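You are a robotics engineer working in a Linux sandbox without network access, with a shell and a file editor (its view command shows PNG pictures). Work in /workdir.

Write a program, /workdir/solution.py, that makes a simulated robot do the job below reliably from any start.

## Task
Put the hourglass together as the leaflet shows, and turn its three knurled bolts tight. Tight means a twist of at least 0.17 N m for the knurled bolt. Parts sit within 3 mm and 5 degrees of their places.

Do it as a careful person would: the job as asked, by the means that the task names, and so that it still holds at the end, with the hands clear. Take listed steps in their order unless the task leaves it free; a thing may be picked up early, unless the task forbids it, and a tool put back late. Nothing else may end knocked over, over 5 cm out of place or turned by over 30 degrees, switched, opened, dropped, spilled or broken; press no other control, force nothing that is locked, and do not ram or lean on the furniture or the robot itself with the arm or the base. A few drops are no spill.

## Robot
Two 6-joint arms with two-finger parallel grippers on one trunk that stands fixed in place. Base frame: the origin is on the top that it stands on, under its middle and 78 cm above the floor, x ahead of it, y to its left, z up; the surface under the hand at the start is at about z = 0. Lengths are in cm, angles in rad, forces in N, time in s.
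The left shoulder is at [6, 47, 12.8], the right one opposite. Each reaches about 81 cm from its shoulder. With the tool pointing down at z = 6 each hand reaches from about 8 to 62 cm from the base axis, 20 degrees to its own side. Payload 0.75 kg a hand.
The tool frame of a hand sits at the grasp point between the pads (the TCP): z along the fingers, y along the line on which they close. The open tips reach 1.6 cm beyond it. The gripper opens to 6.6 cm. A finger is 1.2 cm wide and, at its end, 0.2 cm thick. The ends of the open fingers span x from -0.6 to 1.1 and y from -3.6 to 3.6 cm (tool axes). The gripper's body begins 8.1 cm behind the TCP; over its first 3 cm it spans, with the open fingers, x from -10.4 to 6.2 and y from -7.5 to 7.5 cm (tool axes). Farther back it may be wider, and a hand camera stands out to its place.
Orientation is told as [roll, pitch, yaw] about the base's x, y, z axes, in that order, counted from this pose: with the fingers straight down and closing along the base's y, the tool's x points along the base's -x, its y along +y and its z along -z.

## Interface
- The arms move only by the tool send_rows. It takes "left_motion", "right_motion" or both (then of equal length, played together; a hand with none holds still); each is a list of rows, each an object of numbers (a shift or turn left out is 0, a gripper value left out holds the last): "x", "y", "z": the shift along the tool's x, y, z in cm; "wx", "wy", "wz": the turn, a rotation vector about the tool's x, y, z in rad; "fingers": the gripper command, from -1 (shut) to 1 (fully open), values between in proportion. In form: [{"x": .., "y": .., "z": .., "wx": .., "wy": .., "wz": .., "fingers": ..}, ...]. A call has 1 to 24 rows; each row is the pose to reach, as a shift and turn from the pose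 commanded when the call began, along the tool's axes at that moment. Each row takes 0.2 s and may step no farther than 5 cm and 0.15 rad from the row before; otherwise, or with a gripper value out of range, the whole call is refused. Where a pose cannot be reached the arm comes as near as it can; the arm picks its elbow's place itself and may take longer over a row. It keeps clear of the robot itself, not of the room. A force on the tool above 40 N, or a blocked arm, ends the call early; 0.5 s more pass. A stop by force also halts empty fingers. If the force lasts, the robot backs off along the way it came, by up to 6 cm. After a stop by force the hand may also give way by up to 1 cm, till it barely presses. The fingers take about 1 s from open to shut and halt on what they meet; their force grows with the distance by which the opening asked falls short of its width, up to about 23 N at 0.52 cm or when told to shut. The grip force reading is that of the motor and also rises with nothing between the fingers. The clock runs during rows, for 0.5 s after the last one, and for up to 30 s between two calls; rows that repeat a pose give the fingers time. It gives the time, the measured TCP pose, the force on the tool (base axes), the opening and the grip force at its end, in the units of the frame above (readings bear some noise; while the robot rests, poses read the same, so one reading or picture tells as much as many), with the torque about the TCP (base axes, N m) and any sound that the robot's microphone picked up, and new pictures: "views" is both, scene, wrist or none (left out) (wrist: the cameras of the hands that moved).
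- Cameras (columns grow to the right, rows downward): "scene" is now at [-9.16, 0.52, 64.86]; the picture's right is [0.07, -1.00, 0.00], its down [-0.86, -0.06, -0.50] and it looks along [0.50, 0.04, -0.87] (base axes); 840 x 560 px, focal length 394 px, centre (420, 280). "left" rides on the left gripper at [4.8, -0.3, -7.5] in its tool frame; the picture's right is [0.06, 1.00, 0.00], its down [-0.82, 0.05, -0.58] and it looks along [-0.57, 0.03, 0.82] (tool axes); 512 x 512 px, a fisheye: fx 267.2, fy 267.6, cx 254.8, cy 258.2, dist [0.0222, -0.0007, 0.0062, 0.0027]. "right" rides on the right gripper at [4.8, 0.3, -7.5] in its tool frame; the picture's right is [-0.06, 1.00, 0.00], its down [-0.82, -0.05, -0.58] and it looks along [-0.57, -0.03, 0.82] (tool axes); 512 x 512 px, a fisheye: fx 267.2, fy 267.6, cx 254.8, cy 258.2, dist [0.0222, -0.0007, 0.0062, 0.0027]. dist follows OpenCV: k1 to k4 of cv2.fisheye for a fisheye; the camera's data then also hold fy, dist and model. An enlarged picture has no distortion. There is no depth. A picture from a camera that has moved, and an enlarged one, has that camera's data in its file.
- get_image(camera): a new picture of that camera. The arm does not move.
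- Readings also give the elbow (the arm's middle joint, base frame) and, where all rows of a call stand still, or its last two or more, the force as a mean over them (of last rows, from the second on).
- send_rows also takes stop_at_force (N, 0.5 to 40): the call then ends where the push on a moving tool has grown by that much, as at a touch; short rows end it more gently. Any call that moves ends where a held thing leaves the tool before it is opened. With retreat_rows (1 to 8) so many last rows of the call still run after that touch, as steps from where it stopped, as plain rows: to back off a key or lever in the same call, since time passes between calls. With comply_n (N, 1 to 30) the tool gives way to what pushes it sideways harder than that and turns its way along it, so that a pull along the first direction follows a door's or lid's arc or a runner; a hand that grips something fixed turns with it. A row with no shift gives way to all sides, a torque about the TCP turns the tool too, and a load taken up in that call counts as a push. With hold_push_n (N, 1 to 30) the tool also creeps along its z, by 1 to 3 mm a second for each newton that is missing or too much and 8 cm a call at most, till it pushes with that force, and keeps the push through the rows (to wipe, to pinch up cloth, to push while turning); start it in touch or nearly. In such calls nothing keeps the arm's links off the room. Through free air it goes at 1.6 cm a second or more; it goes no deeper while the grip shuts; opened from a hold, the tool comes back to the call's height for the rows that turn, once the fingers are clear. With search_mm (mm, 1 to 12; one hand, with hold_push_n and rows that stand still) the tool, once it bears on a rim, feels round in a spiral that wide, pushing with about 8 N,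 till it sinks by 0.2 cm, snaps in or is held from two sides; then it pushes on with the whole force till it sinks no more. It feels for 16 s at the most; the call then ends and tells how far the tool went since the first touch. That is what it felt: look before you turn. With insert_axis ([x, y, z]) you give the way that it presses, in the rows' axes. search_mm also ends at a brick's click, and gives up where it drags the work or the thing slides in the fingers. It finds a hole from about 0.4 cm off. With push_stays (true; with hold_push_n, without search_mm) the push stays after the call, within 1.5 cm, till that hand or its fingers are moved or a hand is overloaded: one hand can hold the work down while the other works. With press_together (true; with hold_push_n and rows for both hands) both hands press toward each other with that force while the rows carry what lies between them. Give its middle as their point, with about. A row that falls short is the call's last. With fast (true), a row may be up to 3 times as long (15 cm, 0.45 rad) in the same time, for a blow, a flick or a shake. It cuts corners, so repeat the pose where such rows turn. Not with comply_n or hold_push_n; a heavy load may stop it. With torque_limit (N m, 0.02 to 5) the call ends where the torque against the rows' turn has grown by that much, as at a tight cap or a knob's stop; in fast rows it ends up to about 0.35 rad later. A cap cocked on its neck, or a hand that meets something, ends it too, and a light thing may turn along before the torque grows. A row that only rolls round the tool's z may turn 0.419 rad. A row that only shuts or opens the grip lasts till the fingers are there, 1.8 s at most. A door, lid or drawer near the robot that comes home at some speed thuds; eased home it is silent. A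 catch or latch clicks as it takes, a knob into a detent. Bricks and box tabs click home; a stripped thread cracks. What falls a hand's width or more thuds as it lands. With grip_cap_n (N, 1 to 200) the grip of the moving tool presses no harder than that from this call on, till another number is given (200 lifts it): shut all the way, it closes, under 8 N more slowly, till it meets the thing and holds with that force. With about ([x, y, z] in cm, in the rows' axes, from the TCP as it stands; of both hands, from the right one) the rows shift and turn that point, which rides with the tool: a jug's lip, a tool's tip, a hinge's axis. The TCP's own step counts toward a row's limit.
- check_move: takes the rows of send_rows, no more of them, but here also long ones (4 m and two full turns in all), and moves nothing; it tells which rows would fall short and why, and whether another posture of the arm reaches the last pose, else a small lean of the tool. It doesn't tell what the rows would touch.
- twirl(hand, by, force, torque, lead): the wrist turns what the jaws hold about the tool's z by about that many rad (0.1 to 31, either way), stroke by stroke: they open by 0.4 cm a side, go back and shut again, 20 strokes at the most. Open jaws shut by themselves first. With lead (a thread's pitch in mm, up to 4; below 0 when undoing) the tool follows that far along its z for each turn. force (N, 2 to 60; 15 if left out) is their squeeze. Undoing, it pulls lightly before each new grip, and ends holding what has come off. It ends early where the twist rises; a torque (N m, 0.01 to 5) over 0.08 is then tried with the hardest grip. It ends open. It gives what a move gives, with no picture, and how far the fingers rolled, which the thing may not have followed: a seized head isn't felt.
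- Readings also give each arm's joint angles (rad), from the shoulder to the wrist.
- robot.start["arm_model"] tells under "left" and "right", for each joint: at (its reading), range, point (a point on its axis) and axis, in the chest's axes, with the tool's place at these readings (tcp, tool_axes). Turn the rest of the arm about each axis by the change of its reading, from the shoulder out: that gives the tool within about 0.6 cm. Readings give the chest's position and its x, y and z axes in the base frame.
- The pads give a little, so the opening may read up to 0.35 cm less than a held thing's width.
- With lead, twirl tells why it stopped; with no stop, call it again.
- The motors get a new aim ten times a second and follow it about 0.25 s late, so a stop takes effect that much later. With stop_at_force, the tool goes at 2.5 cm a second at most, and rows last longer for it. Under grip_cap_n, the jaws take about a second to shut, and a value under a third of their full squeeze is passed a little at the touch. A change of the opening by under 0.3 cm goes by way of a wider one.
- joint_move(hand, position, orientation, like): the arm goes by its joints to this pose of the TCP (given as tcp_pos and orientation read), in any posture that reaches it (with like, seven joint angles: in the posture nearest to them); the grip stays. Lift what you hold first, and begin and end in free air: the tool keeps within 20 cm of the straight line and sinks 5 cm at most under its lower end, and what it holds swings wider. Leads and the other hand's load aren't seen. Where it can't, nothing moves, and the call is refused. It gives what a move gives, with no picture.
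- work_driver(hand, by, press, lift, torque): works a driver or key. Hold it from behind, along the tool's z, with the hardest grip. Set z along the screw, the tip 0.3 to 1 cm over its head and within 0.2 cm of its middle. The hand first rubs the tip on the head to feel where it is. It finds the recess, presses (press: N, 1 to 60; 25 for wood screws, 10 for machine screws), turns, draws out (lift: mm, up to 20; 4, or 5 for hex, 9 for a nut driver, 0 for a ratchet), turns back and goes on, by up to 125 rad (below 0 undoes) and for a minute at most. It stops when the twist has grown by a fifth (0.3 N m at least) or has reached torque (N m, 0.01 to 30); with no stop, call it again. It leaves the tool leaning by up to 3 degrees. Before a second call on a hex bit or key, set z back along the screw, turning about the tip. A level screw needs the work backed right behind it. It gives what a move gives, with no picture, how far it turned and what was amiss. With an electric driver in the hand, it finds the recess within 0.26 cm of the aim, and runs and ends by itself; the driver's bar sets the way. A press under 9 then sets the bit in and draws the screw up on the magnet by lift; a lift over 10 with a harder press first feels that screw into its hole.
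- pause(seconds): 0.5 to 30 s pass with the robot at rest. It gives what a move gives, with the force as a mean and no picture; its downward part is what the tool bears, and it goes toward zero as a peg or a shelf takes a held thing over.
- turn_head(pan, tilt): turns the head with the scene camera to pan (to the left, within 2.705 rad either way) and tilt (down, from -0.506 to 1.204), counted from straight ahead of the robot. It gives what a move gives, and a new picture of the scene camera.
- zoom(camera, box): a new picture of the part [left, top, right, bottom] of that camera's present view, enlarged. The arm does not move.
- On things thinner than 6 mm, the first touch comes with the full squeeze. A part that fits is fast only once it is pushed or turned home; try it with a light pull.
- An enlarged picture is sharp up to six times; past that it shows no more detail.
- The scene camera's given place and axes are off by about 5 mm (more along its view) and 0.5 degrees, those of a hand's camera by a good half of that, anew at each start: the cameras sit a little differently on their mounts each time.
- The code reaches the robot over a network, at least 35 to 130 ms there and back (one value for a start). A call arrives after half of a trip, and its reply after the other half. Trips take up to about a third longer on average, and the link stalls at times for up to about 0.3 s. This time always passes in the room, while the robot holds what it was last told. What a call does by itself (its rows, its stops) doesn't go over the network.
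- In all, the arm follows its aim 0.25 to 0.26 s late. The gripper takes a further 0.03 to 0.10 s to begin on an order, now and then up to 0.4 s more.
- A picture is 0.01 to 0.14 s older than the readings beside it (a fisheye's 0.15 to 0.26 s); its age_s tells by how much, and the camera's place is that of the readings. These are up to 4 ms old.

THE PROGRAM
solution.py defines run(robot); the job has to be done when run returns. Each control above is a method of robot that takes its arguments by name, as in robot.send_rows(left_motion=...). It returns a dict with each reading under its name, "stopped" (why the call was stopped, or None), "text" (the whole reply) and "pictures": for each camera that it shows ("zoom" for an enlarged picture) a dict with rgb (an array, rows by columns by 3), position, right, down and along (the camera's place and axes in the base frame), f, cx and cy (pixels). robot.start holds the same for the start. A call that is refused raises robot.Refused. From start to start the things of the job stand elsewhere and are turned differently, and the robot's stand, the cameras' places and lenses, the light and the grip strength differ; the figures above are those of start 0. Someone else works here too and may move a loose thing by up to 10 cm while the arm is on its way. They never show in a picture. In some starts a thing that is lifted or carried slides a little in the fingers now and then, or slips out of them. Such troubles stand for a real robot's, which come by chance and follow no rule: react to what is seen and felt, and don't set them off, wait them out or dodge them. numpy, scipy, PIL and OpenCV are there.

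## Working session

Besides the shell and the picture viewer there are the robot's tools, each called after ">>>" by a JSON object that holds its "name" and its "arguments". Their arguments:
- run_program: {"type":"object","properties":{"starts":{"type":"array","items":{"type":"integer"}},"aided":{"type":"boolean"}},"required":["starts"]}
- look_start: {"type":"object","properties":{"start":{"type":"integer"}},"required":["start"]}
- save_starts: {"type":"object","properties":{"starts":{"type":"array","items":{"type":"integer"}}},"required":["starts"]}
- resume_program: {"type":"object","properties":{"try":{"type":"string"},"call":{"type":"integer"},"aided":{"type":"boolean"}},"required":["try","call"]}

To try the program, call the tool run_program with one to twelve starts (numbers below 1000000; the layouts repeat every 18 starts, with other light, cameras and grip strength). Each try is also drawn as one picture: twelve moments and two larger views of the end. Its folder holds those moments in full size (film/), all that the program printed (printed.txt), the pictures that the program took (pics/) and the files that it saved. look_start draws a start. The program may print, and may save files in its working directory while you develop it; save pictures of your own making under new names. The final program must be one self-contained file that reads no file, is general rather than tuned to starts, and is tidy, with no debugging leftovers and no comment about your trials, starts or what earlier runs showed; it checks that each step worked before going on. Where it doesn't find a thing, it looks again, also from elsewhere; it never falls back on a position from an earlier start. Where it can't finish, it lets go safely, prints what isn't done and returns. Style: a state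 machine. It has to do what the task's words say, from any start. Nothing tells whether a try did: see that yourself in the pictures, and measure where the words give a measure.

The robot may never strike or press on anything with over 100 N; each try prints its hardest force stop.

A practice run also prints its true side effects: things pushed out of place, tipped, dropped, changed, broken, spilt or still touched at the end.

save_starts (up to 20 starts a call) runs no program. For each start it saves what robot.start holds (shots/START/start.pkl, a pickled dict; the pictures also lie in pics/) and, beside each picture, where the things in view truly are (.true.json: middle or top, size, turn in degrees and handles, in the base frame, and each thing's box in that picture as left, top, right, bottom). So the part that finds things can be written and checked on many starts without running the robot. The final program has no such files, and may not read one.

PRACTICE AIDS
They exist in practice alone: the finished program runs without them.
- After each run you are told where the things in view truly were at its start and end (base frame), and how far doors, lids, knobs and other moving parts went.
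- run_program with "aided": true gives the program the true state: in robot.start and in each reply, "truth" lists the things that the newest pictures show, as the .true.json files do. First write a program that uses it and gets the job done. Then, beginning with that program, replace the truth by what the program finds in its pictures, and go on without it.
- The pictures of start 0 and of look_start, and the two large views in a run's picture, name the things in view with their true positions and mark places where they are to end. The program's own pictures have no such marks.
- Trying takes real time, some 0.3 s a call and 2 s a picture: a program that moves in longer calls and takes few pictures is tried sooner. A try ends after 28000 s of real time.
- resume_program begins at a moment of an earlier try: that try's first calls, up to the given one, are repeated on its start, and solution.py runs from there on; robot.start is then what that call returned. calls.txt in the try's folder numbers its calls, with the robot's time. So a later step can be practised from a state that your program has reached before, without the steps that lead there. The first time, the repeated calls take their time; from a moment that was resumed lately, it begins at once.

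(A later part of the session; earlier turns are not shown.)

```bash
cd /workdir; cat src/c_kinds.py src/d_belief.py src/e_arm.py
```

```text
# ---------------------------------------------------------------------------- the kinds of parts

# Where the fingertips hold a part (a point in its frame), its width there, how far the fingers open
# for it, the tool's pitches to choose from, and how high it must rise to come off its stand.
Grip = namedtuple("Grip", "point width opening pitches rise")


class Kind:
    """What is known of a kind of part. Its frame has the origin under its middle and z along its axis.

    hull lists cylinders (x, y, radius, bottom, top) that enclose it; inside and outside are points
    that show, and do not show, its material; level is the height at which it is laid out.
    """

    def __init__(self, name, shape, material, hull, inside, outside, level=0.0, grip=None, turned=True):
        self.name, self.shape, self.material, self.hull = name, shape, material, np.array(hull, float)
        self.stencil, self.inside = np.vstack([inside, outside]), len(inside)
        self.level, self.grip, self.turned, self.middle = level, grip, turned, UP * shape.height / 2
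        balls = []
        for x, y, radius, bottom, top in hull:
            size = min(radius, (top - bottom) / 2, 1.3)
            for z in np.linspace(bottom + size, top - size, 1 + math.ceil((top - bottom - 2 * size) / 1.3)):
                balls += [(x + a, y + b, z, size) for a, b, _ in circle(radius - size, 0, 8 if radius > size else 1)]
        self.balls = np.array(balls)


def plate_outline():
    end = [(SEAT_RADIUS + 1.53 * math.cos(a), 1.53 * math.sin(a), 0) for a in np.radians(range(-90, 91, 30))]
    return threefold([(2.0, -1.5, 0)] + end + [(2.0, 1.5, 0)])[:, :2]


BASE = Kind(
    "base",
    Drilled(Lathe([(0, 0), (6.4, 0), (6.4, 2.19), (6.1, 2.5), (2.128, 2.5), (2.128, 1.8), (0, 1.8)],
                  creases=(2,), holes=(4,), skip=(1,), spacing=0.3), 0.58),
    marble, [(0, 0, 6.4, 0, 2.5)], circle(3.3, 2.5, 4) + circle(5.6, 2.5, 8), circle(8.2, 1.2, 12), turned=False)
RING = Kind(
    "cork ring",
    Lathe([(1.23, 0), (1.98, 0), (2.1, 0.12), (2.1, 1.58), (1.98, 1.7), (1.23, 1.7), (1.23, 0)]),
    cork, [(0, 0, 2.1, 0, 1.7)], circle(1.66, 1.7, 8), circle(3.3, 0.85, 8),
    grip=Grip((0, 0, 0.9), 4.2, 5.8, (0.1, 0.2, 0.3), 1.5))
GLASS = Kind(
    "sand glass",
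    Vessel(Lathe(mirrored([(0, 0), (1.05, 0), (1.19, 0.14), (1.19, 1.1), (1.62, 1.1), (2.35, 1.75), (2.5, 2.55),
                           (2.28, 3.4), (1.55, 4.45), (0.35, 5.6)], 11.2)),
           Lathe([(0, 0.1), (1.07, 0.1), (1.07, 1.2), (1.55, 1.2), (2.24, 1.8), (2.38, 2.46), (0, 3.75)])),
    sand, [(0, 0, 1.2, 0, 11.2), (0, 0, 2.5, 1.3, 9.9)], circle(1.4, 2.6, 6), circle(3.7, 2.4, 8),
    grip=Grip((0, 0, 10.25), 2.38, 4.2, (0.1, 0.2, 0.3), 2.2))
PILLAR = Kind(
    "pillar",
    Lathe(mirrored([(0, 0), (0.41, 0), (0.538, 0.14), (0.538, 0.7), (0.888, 0.7), (0.888, 1.92), (0.735, 2.21),
                    (0.888, 2.5)], 13.1)),
    walnut, [(0, 0, 0.9, 0, 13.1)], [(0, 0, z) for z in np.linspace(1, 12.3, 8)],
    [(x, 0, z) for x in (-1.9, 1.9) for z in (2, 5, 8, 11)], level=1.6,
    grip=Grip((0, 0, 9.8), 1.78, 3.4, (0.35, 0.5), 3.6))
PLATE = Kind(
    "top plate",
    Drilled(Prism(plate_outline(), 1.2), 0.625),
    walnut, [(0, 0, 2.5, 0, 1.2)] + [(x, y, 1.6, 0, 1.2) for x, y, _ in SEATS],
    threefold([(1.5, 0, 1.2), (3.2, 0, 1.2), (5.0, 0.95, 1.2), (5.0, -0.95, 1.2)]),
    threefold([(-4.2, 0, 0.6), (4.4, 3.2, 0.6), (4.4, -3.2, 0.6), (7.5, 0, 0.6)]),
    grip=Grip((3.1, 0, 0.25), 3.0, 4.8, (0.1, 0.2, 0.3), 1.5), turned=False)
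BOLT = Kind(
    "knurled bolt",
    Lathe([(0, 0), (0.245, 0), (0.245, 14.25), (1.13, 14.25), (1.235, 14.36), (1.235, 15.72), (1.1, 15.85),
           (0, 15.85)]),
    brass, [(0, 0, 0.3, 0, 14.3), (0, 0, 1.25, 14.25, 15.85)],
    circle(0.6, 15.3, 4) + [(0, 0, z) for z in (5, 7.5, 10, 12.5)], circle(2.5, 15, 6), level=0.6,
    grip=Grip((0, 0, 14.4), 2.47, 4.2, (0.4, 0.55), 4.6))


# ---------------------------------------------------------------------------- the belief about the world

class Belief:
    """One joint Gaussian over the errors of the cameras, of the arms and of the parts' poses."""

    def __init__(self):
        self.slots, self.mean, self.cov = {}, np.zeros(0), np.zeros((0, 0))

    def renew(self, name, sigma, keep=0.0):
        """Forgets all but the share keep of what is known about a block, whose spread is sigma."""
        sigma = np.asarray(sigma, float)
        if name not in self.slots:
            self.slots[name] = np.arange(len(self.mean), len(self.mean) + len(sigma))
            self.mean, self.cov = np.pad(self.mean, (0, len(sigma))), np.pad(self.cov, (0, len(sigma)))
        i = self.slots[name]
        self.mean[i] *= keep
        self.cov[i] *= keep
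        self.cov[:, i] *= keep
        self.cov[i, i] += (1 - keep ** 2) * sigma ** 2

    def loosen(self, name, sigma):
        i = self.slots[name]
        self.cov[i, i] += np.asarray(sigma, float) ** 2

    def get(self, name, x=None):
        return (self.mean if x is None else x)[self.slots[name]]

    def slopes(self, relation, blocks):
        """How a pose that depends on these blocks shifts and turns with the state."""
        back, slopes = inverse(relation(self.mean)), np.zeros((6, len(self.mean)))
        for i in np.concatenate([self.slots[name] for name in set(blocks)]):
            x = self.mean.copy()
            x[i] += 1e-5
            D = back @ relation(x)
            slopes[:, i] = np.array([*D[:3, 3], D[2, 1], D[0, 2], D[1, 0]]) * 1e5
        return slopes

    def absorb(self, relation, slopes, sight):
        """Takes in the pose that a sight has found for this relation."""
        gain, x = self.cov @ slopes.T @ np.linalg.inv(sight.spread), self.mean
        found = sight.expected @ twist(sight.offset)
        for _ in range(3):
            x = self.mean + gain @ (untwist(inverse(relation(x)) @ found) + slopes @ (x - self.mean))
        cov = self.cov - gain @ (sight.spread - sight.settled) @ gain.T
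        self.mean, self.cov = x, (cov + cov.T) / 2


class Part:
    """A rigid part that lies on the table, sits on another part or is held by an arm."""

    def __init__(self, belief, name, kind):
        self.belief, self.name, self.kind = belief, name, kind
        self.parent, self.anchor, self.offset = None, np.eye(4), np.eye(4)
        self.known = self.fitted = False

    def put(self, T, sigma, parent=None, pivot=(0, 0, 0)):
        """Sets the pose in the world; its errors are shifts and turns about the pivot, in the part's axes."""
        self.parent, self.known = parent, True
        self.anchor, self.offset = T @ pose(pivot), pose(-np.asarray(pivot, float))
        if parent is not None:
            self.anchor = inverse(parent.at()) @ self.anchor
        self.belief.renew(self.name, sigma)

    def at(self, x=None):
        T = self.anchor @ twist(self.belief.get(self.name, x)) @ self.offset
        return T if self.parent is None else self.parent.at(x) @ T

    def blocks(self):
        return [self.name] + (self.parent.blocks() if self.parent is not None else [])

    def middle(self):
        return apply(self.at(), self.kind.middle)

    def balls(self):
        return np.c_[apply(self.at(), self.kind.balls[:, :3]), self.kind.balls[:, 3]]

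    def cylinders(self):
        """Rows of middle, axis, radius and half length."""
        T, hull = self.at(), self.kind.hull
        middles = apply(T, np.c_[hull[:, :2], hull[:, 3:].mean(1)])
        return np.c_[middles, np.tile(T[:3, 2], (len(hull), 1)), hull[:, 2], (hull[:, 4] - hull[:, 3]) / 2]


def table_tone(view):
    """The usual tone of the table between the arms."""
    grid = np.stack(np.meshgrid(np.arange(5, 50.0), np.arange(-20, 25.0), [0.0]), -1).reshape(-1, 1, 3)
    U = view.project(apply(inverse(view.given), grid))
    tones = tone(sample(view.smooth, U)[view.shows(U)])
    return np.median(tones[tones[:, 0] > np.percentile(tones[:, 0], 80) - 0.5], 0)


class SceneCamera:
    def __init__(self, belief, picture):
        self.belief, self.name, self.whole = belief, "scene", View(picture)
        self.table_tone = table_tone(self.whole)
        belief.renew("scene", [0.5, 0.5, 0.8, 0.01, 0.01, 0.01])

    def at(self, x=None, q=None):
        return self.whole.given @ twist(self.belief.get("scene", x))

    def blocks(self):
        return ["scene"]


class HandCamera:
    def __init__(self, belief, arm, picture):
        self.belief, self.arm, self.whole, self.name = belief, arm, View(picture), arm.side
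        self.table_tone = table_tone(self.whole)
        self.mount = inverse(arm.forward(arm.q)) @ self.whole.given
        belief.renew(arm.side + " camera", [0.3, 0.3, 0.45, 0.006, 0.006, 0.006])

    def at(self, x=None, q=None):
        return self.arm.at(x, q) @ self.mount @ twist(self.belief.get(self.name + " camera", x))

    def blocks(self):
        return self.arm.blocks() + [self.name + " camera"]


# ---------------------------------------------------------------------------- the arms

TOOL_DOWN = np.diag([-1.0, 1.0, -1.0])
TOOL_AHEAD = np.array([[0, 0, 1.0], [0, 1, 0], [-1, 0, 0]])
UPPER_ARM, FOREARM, HAND_LENGTH = np.array([6.0, 0, 30.0]), 30.0, 20.0
JOINTS = [0, 1, 3, 4, 5, 6]
PLAY = np.array([1.2, 1.2, 1.5, 2.5, 2.5, 2.5]) * 1e-3


def tool_axes(azimuth, pitch):
    """The fingers point down, raised by pitch toward the azimuth, and close along a level line."""
    return rot_z(azimuth) @ rot_y(-pitch) @ TOOL_DOWN


class Linkage:
    """The kinematics of one arm: as its motors read it, and corrected by the belief."""

    def __init__(self, belief, side, start):
        self.belief, self.side, self.sign = belief, side, 1 if side == "right" else -1
        model = start["arm_model"][side]
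        self.shoulder = np.round(np.add(model["point"][1], start["chest position"]), 1)
        self.low, self.high = np.array(model["range"])[JOINTS].T
        self.q = np.array(start[side + "_joint angles"])[JOINTS]
        self.read(start)
        belief.renew(side + " zero", [0.025, 0.01, 0.012, 0.05, 0.04, 0.04])
        belief.renew(side + " flex", [0.005, 0.005, 0.02, 0.025])
        belief.renew(side + " play", PLAY)

    def read(self, reply):
        R = Rotation.from_euler("xyz", reply[self.side + "_orientation"]).as_matrix() @ TOOL_DOWN
        rough = np.array(reply[self.side + "_joint angles"])[JOINTS]
        q = self.solve(pose(reply[self.side + "_tcp_pos"], R), rough)
        self.q = q if q is not None and np.abs(q - rough).max() < 0.02 else rough
        self.gap = reply[self.side + "_finger_gap"]
        self.squeeze = reply[self.side + "_grasp_force"]
        self.force = np.array(reply[self.side + "_ft_force"])

    def links(self, q):
        """Elbow, wrist and tool pose for these joint angles."""
        A = rot_z(self.sign * q[0]) @ rot_y(q[1])
        B = A @ rot_y(q[2] - math.pi / 2)
        C = B @ rot_x(self.sign * q[3]) @ rot_y(q[4]) @ rot_x(self.sign * q[5])
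        elbow = self.shoulder + A @ UPPER_ARM
        wrist = elbow + FOREARM * B[:, 0]
        return elbow, wrist, pose(wrist + HAND_LENGTH * C[:, 0], C @ TOOL_AHEAD)

    def forward(self, q):
        return self.links(q)[2]

    def solve(self, T, like=None):
        """Joint angles for a tool pose, elbow up; the wrist is flipped only if like has it so."""
        w = T[:3, 3] - HAND_LENGTH * T[:3, 2] - self.shoulder
        azimuth, out, upper = math.atan2(w[1], w[0]), math.hypot(w[0], w[1]), norm(UPPER_ARM)
        c = (upper ** 2 + w @ w - FOREARM ** 2) / (2 * upper * norm(w))
        if abs(c) > 1:
            return None
        raised = math.atan2(w[2], out) + math.acos(c)
        slope = math.atan2(w[2] - upper * math.sin(raised), out - upper * math.cos(raised))
        shoulder = math.pi / 2 - raised - math.atan2(UPPER_ARM[0], UPPER_ARM[2])
        M = (rot_z(azimuth) @ rot_y(-slope)).T @ T[:3, :3] @ TOOL_AHEAD.T
        s = -1 if like is not None and like[4] < 0 else 1
        return np.array([self.sign * azimuth, shoulder, math.pi / 2 - shoulder - slope,
                         self.sign * math.atan2(s * M[1, 0], -s * M[2, 0]),
                         s * math.acos(np.clip(M[0, 0], -1, 1)),
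                         self.sign * math.atan2(s * M[0, 1], s * M[0, 2])])

    def error(self, q, x=None):
        """How far the joints truly stand from these readings: zero offsets, sag and play."""
        elbow, wrist, T = self.links(q)
        load = T[:3, 3] - 11 * T[:3, 2]
        across, along = rot_z(self.sign * q[0])[:, 1], (wrist - elbow) / FOREARM
        bend = rot_vec(along * self.sign * q[3]) @ across
        arms = [(across, load - self.shoulder), (across, load - elbow),
                (self.sign * along, load - wrist), (bend, load - wrist)]
        levers = np.array([a[1] * r[0] - a[0] * r[1] for a, r in arms]) / FOREARM
        error = self.belief.get(self.side + " zero", x) + self.belief.get(self.side + " play", x)
        error[1:5] += levers * self.belief.get(self.side + " flex", x)
        return error

    def at(self, x=None, q=None):
        """The tool's true pose, now or at the readings q."""
        q = self.q if q is None else q
        return self.forward(q + self.error(q, x))

    def blocks(self):
        return [self.side + name for name in (" zero", " flex", " play")]

    def joints_for(self, T):
        """The readings at which the tool truly stands at T, or None if that is beyond the arm."""
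        q = self.solve(T)
        return None if q is None else q - self.error(q)

    def leeway(self, q):
        """The least angle that any joint has left before a stop or a stretched-out posture."""
        if q is None:
            return -1.0
        return min((q - self.low).min(), (self.high - q).min(), q[4] - 0.15, q[2] - 0.3)


# The hand's shape in the tool's frame. A finger's sections give z, its x from and to, and its inner
# and outer y, counted from half the gap. Balls give x, y, z and radius.
TIP = np.array([0.37, 0, 1.5])
FINGER = np.array([(1.5, -0.15, 0.9, -0.1, 0.15), (0.4, -0.7, 1.1, 0, 0.5), (-0.9, -1.2, 1.4, 0.12, 1.1),
                   (-2.3, -1.7, 1.7, 0.27, 1.8), (-3.8, -2.25, 2.05, 0.42, 2.45), (-5.3, -2.8, 3.0, 0.58, 2.7),
                   (-7.2, -2.2, 2.4, 0.7, 2.7)])
FINGER_BALLS = np.array([(x, (inner + outer) / 2, z, r) for z, left, right, inner, outer in FINGER
                         for r in [(outer - inner) / 2] for x in np.linspace(left + r, right - r, 3)])
BODY_BALLS = np.array([(0, y, -9.2, 2.3) for y in (-5.6, -2.8, 0, 2.8, 5.6)] + [
    (5.1, 0, -8.4, 1.3), (0, 0, -12, 3.7), (-4.8, 0, -12, 2.4), (-8.4, 0, -11.8, 3.6), (0, 0, -17, 4), (0, 0, -21, 4.2)])


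def finger_corners(gap, side, first, last, margin):
    return np.array([(x, side * (gap / 2 + y), z + margin) for z, left, right, inner, outer in FINGER[first:last]
                     for x in (left - margin, right + margin) for y in (inner - margin, outer + margin)])


class Arm(Linkage):
    """An arm that is moved by rows, with the sag and the friction of its joints allowed for."""

    def __init__(self, link, belief, side, start):
        super().__init__(belief, side, start)
        self.link, self.load = link, None
        self.sag = np.array([0, -20, -8, 0, 0, 0]) * 1e-3
        self.drag = np.array([3, 18, 8.5, 4, 5, 3]) * 1e-3
        self.aim, self.way = self.q + self.sag, np.zeros(6)
        self.home = self.solve(pose((28, -36 * self.sign, 27), tool_axes(0.46 * self.sign, 0.2)))

    def update(self, reply):
        before = self.q
        self.read(reply)
        moved = np.abs(self.q - before).max()
        if moved > 3e-4:
            self.belief.renew(self.side + " play", PLAY, 0.9 * math.exp(-moved / 0.3))

    def balls(self, q=None, gap=None):
        """Balls that enclose the fingers, the hand and the forearm."""
        q = self.q if q is None else q
        elbow, wrist, T = self.links(q + self.error(q))
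        finger = FINGER_BALLS + (0, (self.gap if gap is None else gap) / 2, 0, 0)
        hand = np.vstack([finger, finger * (1, -1, 1, 1), BODY_BALLS])
        forearm = np.c_[np.linspace(wrist, elbow, 7)[1:], np.full(6, 4.2)]
        return np.vstack([np.c_[apply(T, hand[:, :3]), hand[:, 3]], forearm])

    def jump(self, q):
        """Goes by the robot's own joint move, after which the commanded pose is known."""
        T = self.forward(q + self.sag)
        angles = Rotation.from_matrix(T[:3, :3] @ TOOL_DOWN.T).as_euler("xyz")
        self.link.call("joint_move", hand=self.side, position=T[:3, 3].tolist(), orientation=angles.tolist(),
                       like=np.insert(q, 2, 0).tolist())
        self.aim = q + self.sag

    def send(self, aims, gap=None, **options):
        """Commands these joint angles, one a row. Returns the last reply."""
        steps = [self.aim]
        for aim in aims:
            step = untwist(inverse(self.forward(steps[-1])) @ self.forward(aim))
            count = max(1, math.ceil(max(norm(step[:3]) / 4.5, norm(step[3:]) / 0.135)))
            steps += list(np.linspace(steps[-1], aim, count + 1)[1:])
        fingers = {} if gap is None else {"fingers": float(np.clip(gap / 3.3 - 1, -1, 1))}
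        for first in range(1, len(steps), 24):
            back, batch = inverse(self.forward(self.aim)), steps[first:first + 24]
            rows = [dict(zip(("x", "y", "z", "wx", "wy", "wz"), untwist(back @ self.forward(aim)).tolist()), **fingers)
                    for aim in batch]
            reply = self.link.call("send_rows", **{self.side + "_motion": rows}, **options)
            self.aim = batch[-1]
            if reply["stopped"] or "out of reach" in reply["text"]:
                self.lose_aim()
                raise Trouble(f"the {self.side} arm stopped short: {reply['stopped'] or 'out of reach'}")
        return reply

    def lose_aim(self):
        self.aim, self.way = self.q + self.sag, np.zeros(6)

    def follow(self, path, gap=None, free=True, **options):
        """Moves through these joint readings; in free air it learns how far the joints trail."""
        start, before, anchor, aims = self.q, self.way, self.q, []
        for q in path:
            moving = np.abs(q - anchor) > 7e-4
            self.way, anchor = np.where(moving, np.sign(q - anchor), self.way), np.where(moving, q, anchor)
            asked = anchor != start
            aims.append(np.where(asked, q + self.sag + self.drag * self.way, self.aim))
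        reply = self.send(aims + [aims[-1]] * 2, gap, **options)
        if free:
            short = np.clip((path[-1] - self.q) * asked, -0.012, 0.012)
            turned = (self.way * before < 0) & (np.abs(path[-1] - start).max() < 0.15)
            drag = np.clip(self.drag + 0.35 * short * self.way * turned, 0.001, 0.03)
            self.sag, self.drag = self.sag + 0.7 * short - (drag - self.drag) * self.way, drag
        return reply

    def line(self, goal, vias=(), point=TIP, pace=2.5):
        """Readings that take a point of the tool straight to the readings goal; None if out of reach."""
        start, end = self.at(), self.at(q=goal)
        corners = np.array([apply(start, point), *vias, apply(end, point)])
        marks = np.r_[0, np.cumsum(np.linalg.norm(np.diff(corners, axis=0), axis=1) + 1e-6)]
        count = math.ceil(1.25 * max(marks[-1] / pace, norm(goal - self.q) * 20 / pace))
        speeds = np.minimum(np.minimum(np.arange(1, count + 1), np.arange(count, 0, -1)), 3)
        path, least = [], min(0.03, self.leeway(self.q) - 0.01)
        for t in np.cumsum(speeds)[:-1] / speeds.sum():
            R = self.at(q=self.q + t * (goal - self.q))[:3, :3]
            q = self.joints_for(pose([np.interp(t * marks[-1], marks, c) for c in corners.T] - R @ point, R))
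            if self.leeway(q) < least or np.abs(q - (path[-1] if path else self.q)).max() > 0.5:
                return None
            path.append(q)
        return path + [goal]

    def glide(self, T, pace=1.5, **options):
        """Takes the tool straight to the true pose T."""
        goal = self.joints_for(T)
        path = self.line(goal, pace=pace) if self.leeway(goal) > 0.01 else None
        if path is None:
            raise Trouble(f"the {self.side} arm cannot reach")
        return self.follow(path, **options)

    def settle(self, T, point=TIP, within=0.1, tries=3):
        """Corrects until a point of the tool stands where it would with the tool at T."""
        for _ in range(tries):
            if norm(apply(self.at(), point) - apply(T, point)) < within:
                break
            self.glide(T)

    def fingers(self, gap, **options):
        return self.send([self.aim] * 3, gap, **options)
```

```bash
cd /workdir; cat src/f_world.py src/g_plan.py
```

```text
# ---------------------------------------------------------------------------- seeing and finding

class Link:
    """Passes calls to the robot and its readings to the arms."""

    def __init__(self, robot):
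        self.robot, self.arms = robot, []

    def call(self, name, **arguments):
        try:
            reply = getattr(self.robot, name)(**arguments)
        except self.robot.Refused as refusal:
            raise Trouble(f"{name} was refused: {refusal}") from refusal
        if "left_tcp_pos" in reply:
            for arm in self.arms:
                arm.update(reply)
        return reply


# A picture that is kept for a search, with its camera and the readings of that camera's arm.
Shot = namedtuple("Shot", "view camera q")
SIGHT_ERROR = np.diag(np.array([0.012, 0.012, 0.02, 0.002, 0.002, 0.002]) ** 2)


class World:
    """The arms, the cameras and the parts, with all that is believed about them."""

    def __init__(self, robot):
        self.link, self.belief, self.chance = Link(robot), Belief(), np.random.default_rng(0)
        self.arms = self.link.arms = [Arm(self.link, self.belief, side, robot.start) for side in ("left", "right")]
        for arm in self.arms:
            arm.camera = HandCamera(self.belief, arm, robot.start["pictures"][arm.side])
        counts = [(BASE, 1), (PLATE, 1), (PILLAR, 3), (BOLT, 3), (GLASS, 1), (RING, 2)]
        self.parts = [Part(self.belief, f"{kind.name} {i + 1}", kind) for kind, count in counts for i in range(count)]
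        self.base, self.scene, self.clutter = self.parts[0], None, []

    def other(self, arm):
        return self.arms[arm is self.arms[0]]

    def turn_head(self, pan, tilt):
        self.scene = SceneCamera(self.belief, self.link.call("turn_head", pan=pan, tilt=tilt)["pictures"]["scene"])

    def shoot(self, camera, balls=None):
        """A new picture with the robot blanked out, enlarged on these balls if any are given."""
        back, whole, reach = inverse(camera.at()), camera.whole, 200.0
        if balls is None:
            picture = self.link.call("get_image", camera=camera.name)["pictures"][camera.name]
        else:
            C = apply(back, balls[:, :3])
            U, distance = whole.project(C), np.linalg.norm(C, axis=1)
            pad = (whole.focal[0] * (balls[:, 3] + 0.7) / distance)[:, None]
            low, high, reach = (U - pad).min(0), (U + pad).max(0), distance.max() + 6
            half = whole.size * np.clip(((high - low) / whole.size).max(), 1 / 6, 0.6) / 2
            centre = np.clip((low + high) / 2, half, whole.size - half)
            box = [int(c) for c in (*(centre - half), *(centre + half))]
            picture = self.link.call("zoom", camera=camera.name, box=box)["pictures"]["zoom"]
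        view = View(picture, camera.table_tone)
        for arm in self.arms:
            tool, own = back @ arm.at(), camera is arm.camera
            for side, (first, last) in itertools.product((-1, 1), ((0, 3), (2, 5), (4, 7))):
                if norm(tool[:3, 3]) < reach:
                    view.blank(apply(tool, finger_corners(arm.gap, side, first, last, 0.12 if own else 0.2)))
            for *middle, radius in [] if own else arm.balls()[2 * len(FINGER_BALLS):]:
                middle = apply(back, middle)
                if radius < norm(middle) < reach:
                    view.blank(middle + np.array(circle(1.1 * radius, 0, 12)) @ turn_onto(UP, middle).T)
        return view

    def study(self, view, camera, part, least=0.45):
        """Fits a part to a picture. True if it is there, False if not, None if too little would show."""
        def relation(x):
            return inverse(camera.at(x)) @ part.at(x) @ pose(part.kind.middle)

        slopes, back = self.belief.slopes(relation, camera.blocks() + part.blocks()), inverse(camera.at())
        blockers = [(p.kind.shape, back @ p.at()) for p in self.parts
                    if p.known and p is not part and norm(p.middle() - part.middle()) < 22]
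        sight = Sight(view, part.kind, relation(None), slopes @ self.belief.cov @ slopes.T + SIGHT_ERROR, blockers)
        if sight.trace.count < 15:
            return None
        sight = sight.solve(self.chance)
        if sight.support < least or sight.surprise > 6 or sight.trace.count < 15:
            return False
        self.belief.absorb(relation, slopes, sight)
        return True

    def look(self, camera, parts, balls=None):
        view = self.shoot(camera, balls)
        return [self.study(view, camera, part) for part in parts]

    def rate(self, kind, origins, R, shots):
        """How well the pictures agree with a part at each origin, turned by R."""
        total, weight = np.zeros(len(origins)), np.full(len(origins), 0.3)
        for shot, mask in shots:
            T, axes = shot.camera.at(q=shot.q), R.T[None]
            if kind.turned:
                side = unit(np.cross(R[:, 2], T[:3, 3] - origins - R @ kind.middle))
                axes = np.stack([side, np.cross(R[:, 2], side), 0 * side + R[:, 2]], 1)
            U = shot.view.project(apply(inverse(T), origins[:, None] + kind.stencil @ axes))
            shown = shot.view.shows(U)
            found = sample(mask, U) * shown
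            inside, outside = (found[:, part].sum(1) / np.maximum(shown[:, part].sum(1), 1)
                               for part in (slice(kind.inside), slice(kind.inside, None)))
            share = shown.mean(1) ** 3 * (2 if shot.camera is self.scene else 1)
            total, weight = total + share * (inside - outside), weight + share
        return total / weight

    def find(self, kind, shots, stances):
        """Likely poses for a part of this kind, the best first. Stances are its poses over the origin."""
        masked = [(shot, shot.view.mask(kind.material)) for shot in shots]
        grid = np.stack(np.meshgrid(np.arange(2, 58.0), np.arange(-36, 48.0), [0.0]), -1).reshape(-1, 3)
        fine = np.stack(np.meshgrid(*[np.linspace(-0.6, 0.6, 5)] * 2, [0.0]), -1).reshape(-1, 3)
        found = []
        for T in stances:
            origins = grid + T[:3, 3]
            near = origins[self.rate(kind, origins, T[:3, :3], masked[:3]) > 0.05]
            if len(near):
                near = near[np.argsort(-self.rate(kind, near, T[:3, :3], masked))[:30]]
                near = (near[:, None] + fine).reshape(-1, 3)
                found += zip(self.rate(kind, near, T[:3, :3], masked), (pose(p, T[:3, :3]) for p in near))
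        return sorted((f for f in found if f[0] > 0.25), key=lambda f: -f[0])

    def place_found(self, part, found):
        """Puts the part at the best found pose that no other part takes up."""
        part.known = False
        taken = np.vstack([FIXTURES] + [p.cylinders() for p in self.parts if p.known])
        for _, T in found:
            balls = np.c_[apply(T, part.kind.balls[:, :3]), part.kind.balls[:, 3]]
            if gaps(balls, taken).min() > -0.3:
                tilt = 0.02 if part.kind.level else 0.004
                part.put(T, [0.5, 0.5, 0.3 if part.kind is GLASS else 0.05, tilt, tilt, 0.01 if part.kind.turned else 0.1])
                return True
        return False

    def turn_base(self, view):
        """Turns the base so that its three holes lie on the darkest spots of their circle."""
        T, turns = self.base.at(), np.linspace(-THIRD / 2, THIRD / 2, 120, False)
        spots = np.array([SEATS @ rot_z(a).T + 2.4 * UP for a in turns])
        U = view.project(apply(inverse(self.scene.at()) @ T, spots))
        brightness = tone(sample(cv2.GaussianBlur(view.smooth, (0, 0), 5), U))[..., 0].sum(1)
        self.base.put(T @ pose(R=rot_z(turns[brightness.argmin()])), [0.3, 0.3, 0.02, 0.002, 0.002, 0.03])

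    def map_clutter(self, view):
        """Distances to whatever else stands on the table: low stands, and tall things at its edges."""
        grid = np.stack(np.meshgrid(np.arange(0, 80, 0.5), np.arange(-60, 60, 0.5), [0.0]), -1)[:, :, 0]
        U = view.project(apply(inverse(self.scene.at()), grid))
        tones, shown = view.tones(sample(view.smooth, U)), view.shows(U)
        pale = shown & (tones[..., 2] < -0.14) & (tones[..., 1] < -0.05) & (tones[..., 0] > -0.6)
        green = shown & (marble(tones) > 0.5)
        apart = np.linalg.norm(grid - self.base.at()[:3, 3], axis=-1) > 9.5
        for part in self.parts:
            if part.known and part.kind is GLASS:
                pale &= np.linalg.norm(grid - part.at()[:3, 3], axis=-1) > 3
        self.clutter = []
        for cells, height, pad in ((pale & apart, 4.0, 0.0), (green & apart, 13.0, 1.5),
                                   (pale & (grid[..., 0] > 54) & (np.abs(grid[..., 1]) < 25), 27.0, 0.0)):
            cells = cv2.morphologyEx(cells.astype(np.uint8), cv2.MORPH_OPEN, np.ones((7, 7), np.uint8))
            self.clutter.append((np.minimum(cv2.distanceTransform(1 - cells, cv2.DIST_L2, 5) / 2 - pad, 50), height))

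    def clutter_gap(self, balls):
        cells = np.clip((balls[:, :2] + (0, 60)) * 2, 0, (159, 239)).astype(int)
        return min([50.0] + [(np.hypot(np.maximum(distance[cells[:, 1], cells[:, 0]], 0),
                                       np.maximum(balls[:, 2] - height, 0)) - balls[:, 3]).min()
                             for distance, height in self.clutter])


# The camera post and the feet of the arms, as rows of middle, axis, radius and half length.
FIXTURES = np.array([(0, 0, 1.5, 0, 0, 1, 5.5, 1.5), (0, 0, 35, 0, 0, 1, 3, 35)] + [
    (6, y, z, 0, 0, 1, radius, z) for y in (-47, 47) for radius, z in ((11, 1.5), (7.5, 9))], float)


def gaps(balls, cylinders):
    """The gap between each ball and each cylinder; below zero where they overlap."""
    d = balls[:, None, :3] - cylinders[:, :3]
    along = (d * cylinders[:, 3:6]).sum(-1)
    out = np.sqrt(np.maximum((d * d).sum(-1) - along ** 2, 0)) - cylinders[:, 6]
    along = np.abs(along) - cylinders[:, 7]
    return np.minimum(np.maximum(out, along), 0) + np.hypot(np.maximum(out, 0), np.maximum(along, 0)) - balls[:, 3:]


def ball_gap(a, b):
    return (np.linalg.norm(a[:, None, :3] - b[:, :3], axis=-1) - a[:, 3:] - b[:, 3]).min()


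def stances(kind):
    """The poses in which a part may be laid out, over the origin."""
    turns = [0] if kind is not PLATE else np.linspace(0, THIRD, 10, False)
    return [pose(UP * kind.level, rot_z(a)) for a in turns]


# ---------------------------------------------------------------------------- planning moves

class Room:
    """What one arm has to keep clear of, as things stand now."""

    def __init__(self, world, arm, ignore=()):
        self.world, self.arm = world, arm
        parts = [p for p in world.parts if p.known and p not in ignore and p is not arm.load]
        self.cylinders = np.vstack([FIXTURES] + [p.cylinders() for p in parts])
        self.partner, self.load = world.other(arm).balls()[2 * len(FINGER_BALLS) - 6:], None
        if arm.load is not None:
            balls = arm.load.balls()
            self.load = np.c_[apply(inverse(arm.at()), balls[:, :3]), balls[:, 3]]

    def parts_gap(self, q, gap=None):
        """The hand's least gap to the parts and the fixtures."""
        return gaps(self.arm.balls(q, gap), self.cylinders).min()

    def gap(self, q, gap=None):
        """The least gap of the arm and its load to anything at all."""
        balls = self.arm.balls(q, gap)
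        if self.load is not None:
            balls = np.vstack([balls, np.c_[apply(self.arm.at(q=q), self.load[:, :3]), self.load[:, 3]]])
        return min(gaps(balls, self.cylinders).min(), (balls[:, 2] - balls[:, 3]).min(),
                   self.world.clutter_gap(balls), ball_gap(balls, self.partner) - 1)

    def route(self, goal, gap=None):
        """The shortest clear way to the readings goal. A load is carried as low as it can be."""
        arm, gap = self.arm, max(self.arm.gap, gap or 0)
        point = TIP if self.load is None else (inverse(arm.at()) @ arm.load.at())[:3, 3]
        start, end = apply(arm.at(), point), apply(arm.at(q=goal), point)
        ends, across = (self.gap(arm.q, gap), self.gap(goal, gap)), unit(np.cross(end - start, UP))
        ways, low = [()], min(start[2], end[2])
        for rise, aside, inset in itertools.product((0, 2, 4, 7, 10, 13, 17, 21, 26), (0, -6, 6, -12, 12, -19, 19),
                                                    (0, 0.15, 0.35)):
            vias = [start + inset * (end - start), end + inset * (start - end)]
            ways.append([np.r_[via[:2], low + rise] + aside * across for via in vias])

        def cost(vias):
            corners = np.array([start, *vias, end])
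            height = corners[:, 2].max() * (0 if self.load is None else 3)
            return np.linalg.norm(np.diff(corners, axis=0), axis=1).sum() + height

        for margin in (2.5, 1.2):
            for vias in sorted(ways, key=cost):
                if self.passes(vias, start, end, ends, margin):
                    path = arm.line(goal, vias, point)
                    if path is not None and all(self.clears(q, gap, point, start, end, ends, margin) for q in path):
                        return path
        return None

    def passes(self, vias, start, end, ends, margin):
        """A quick test of the leading point alone."""
        corners = np.array([start, *vias, end])
        P = np.linspace(corners[:-1], corners[1:], 10).reshape(-1, 3)
        return (gaps(np.c_[P, 0 * P[:, 0]], self.cylinders).min(1) > self.needed(P, start, end, ends, margin)).all()

    def clears(self, q, gap, point, start, end, ends, margin):
        return self.gap(q, gap) > self.needed(apply(self.arm.at(q=q), point), start, end, ends, margin)

    @staticmethod
    def needed(P, start, end, ends, margin):
        """The gap to keep: the margin, or less close to a start or an end that is narrow itself."""
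        near = [gap + 0.2 * np.linalg.norm(P - at, axis=-1) for gap, at in zip(ends, (start, end))]
        return np.minimum(np.minimum(*near), margin) - 0.3


def travel(world, arm, goal, gap=None):
    """Takes an arm to the readings goal by a clear way; the other arm makes room if it has to."""
    path = Room(world, arm).route(goal, gap)
    partner = world.other(arm)
    if path is None and np.abs(partner.q - partner.home).max() > 0.1:
        clearing = Room(world, partner).route(partner.home)
        if clearing is not None:
            partner.follow(clearing)
            path = Room(world, arm).route(goal, gap)
    if path is None:
        raise Trouble(f"no clear way for the {arm.side} arm")
    arm.follow(path, gap)


def bearing(arm, point):
    return math.atan2(point[1] - arm.shoulder[1], point[0] - arm.shoulder[0])


def facing(arm, point, azimuth, elevation, distance, roll=0.0):
    """Readings at which the hand's camera looks at a point just past the fingertips."""
    R = tool_axes(azimuth, math.pi / 2 - elevation - 0.25) @ rot_z(roll)
    eye = point - distance * R @ rot_y(-0.25)[:, 2]
    return arm.joints_for(pose(eye - R @ arm.camera.mount[:3, 3], R))


def vantage(world, arm, points, worker):
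    """Readings from which an arm sees these points unhindered, from another side than the worker does."""
    room, middle = Room(world, arm), points.mean(0)
    theirs = unit(worker.camera.at()[:3, 3] - middle)
    blocking = np.vstack([p.cylinders() for p in world.parts if p.known and p is not worker.load
                          and (p.kind is not BASE)])
    hand, options = worker.balls(), []
    for turn, elevation, distance in itertools.product(np.linspace(-1.5, 1.5, 13), (0.2, 0.35, 0.5, 0.7, 0.9), (21, 26, 32)):
        q = facing(arm, middle, bearing(arm, middle) + turn, elevation, distance)
        if arm.leeway(q) < 0.1:
            continue
        eye = arm.camera.at(q=q)[:3, 3]
        rays = np.linspace(points + 2.6 * unit(eye - points), eye, 14).reshape(-1, 3)
        rays = np.c_[rays, 0 * rays[:, 0]]
        free = min(gaps(rays, blocking).min(), ball_gap(rays, hand), world.clutter_gap(rays) + 0.5)
        cost = (3 * abs(unit(eye - middle) @ theirs) + elevation + distance / 15 + 2 * max(1 - free, 0)
                + 0.5 * np.abs(q - arm.q).max())
        options.append((cost, q))
    for _, q in sorted(options, key=lambda option: option[0]):
        if room.gap(q, 6.6) > 3 and ball_gap(arm.balls(q, 6.6), hand) > 6:
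            return q
    return None


def grasps(kind, pitches):
    """Poses of the tool that hold a part, in the part's frame, with their pitch."""
    for pitch in pitches:
        point = kind.grip.point + UP * 0.5 * math.sin(pitch)
        turns = [(a, 0) for a in np.linspace(0, 2 * math.pi, 24, False)] if kind.turned else \
            itertools.product((0, THIRD, -THIRD), (0, math.pi))
        for about_part, about_grip in turns:
            yield pitch, pose(R=rot_z(about_part)) @ pose(point, tool_axes(about_grip, pitch)) @ pose(-TIP)


def spins(kind):
    return [pose(R=rot_z(a)) for a in np.linspace(0, 2 * math.pi, 24 if kind.turned else 3, False)]


def awkwardness(room, T, rises, gap):
    """How poor the tool pose T is, with these rises above it; infinite if it will not do at all."""
    arm = room.arm
    path = [arm.joints_for(shifted(T, UP * rise)) for rise in rises]
    leeway = min(arm.leeway(q) for q in path)
    if leeway < 0.05:
        return math.inf
    balls = arm.balls(path[0], gap)
    clear = min(room.parts_gap(q, gap) for q in path)
    if clear < 0.1 or (balls[:, 2] - balls[:, 3]).min() < -0.1:
        return math.inf
    return (3 * max(1.5 - clear, 0) + max(1.5 - room.world.clutter_gap(balls), 0) + 10 * max(0.2 - leeway, 0)
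            + 0.25 * abs(path[0][5]) + 0.5 * abs(path[0][3]) + 2 * max(0.6 - path[0][4], 0))


def best_spin(room, kind, goal, grasp, rises):
    """The cost and the tool pose of the best way to hold a part at its goal."""
    poses = [goal @ spin @ grasp for spin in spins(kind)]
    return min(((awkwardness(room, T, rises, kind.grip.width + 1.0), T) for T in poses), key=lambda o: o[0])


def plan_grasp(world, parts, goal, rises):
    """The part, the arm and the grasp with which one of these parts is best taken to its goal."""
    best, kind = (math.inf, None), parts[0].kind
    for arm in world.arms:
        placing = {}
        for part in parts:
            room = Room(world, arm, [part])
            for pitch, grasp in grasps(kind, kind.grip.pitches):
                hover = kind.shape.height - kind.grip.point[2] + 2.5
                cost = awkwardness(room, part.at() @ grasp, (0, max(hover, kind.grip.rise)), kind.grip.opening)
                if cost < best[0]:
                    key = pitch if kind.turned else grasp.tobytes()
                    if key not in placing:
                        placing[key] = best_spin(room, kind, goal, grasp, rises)[0]
                    cost += placing[key] + 0.02 * norm(part.middle() - goal[:3, 3])
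                    best = min(best, (cost, (part, arm, grasp)), key=lambda o: o[0])
    if best[1] is None:
        raise Trouble(f"no way to take the {kind.name} to its place")
    return best[1]
```

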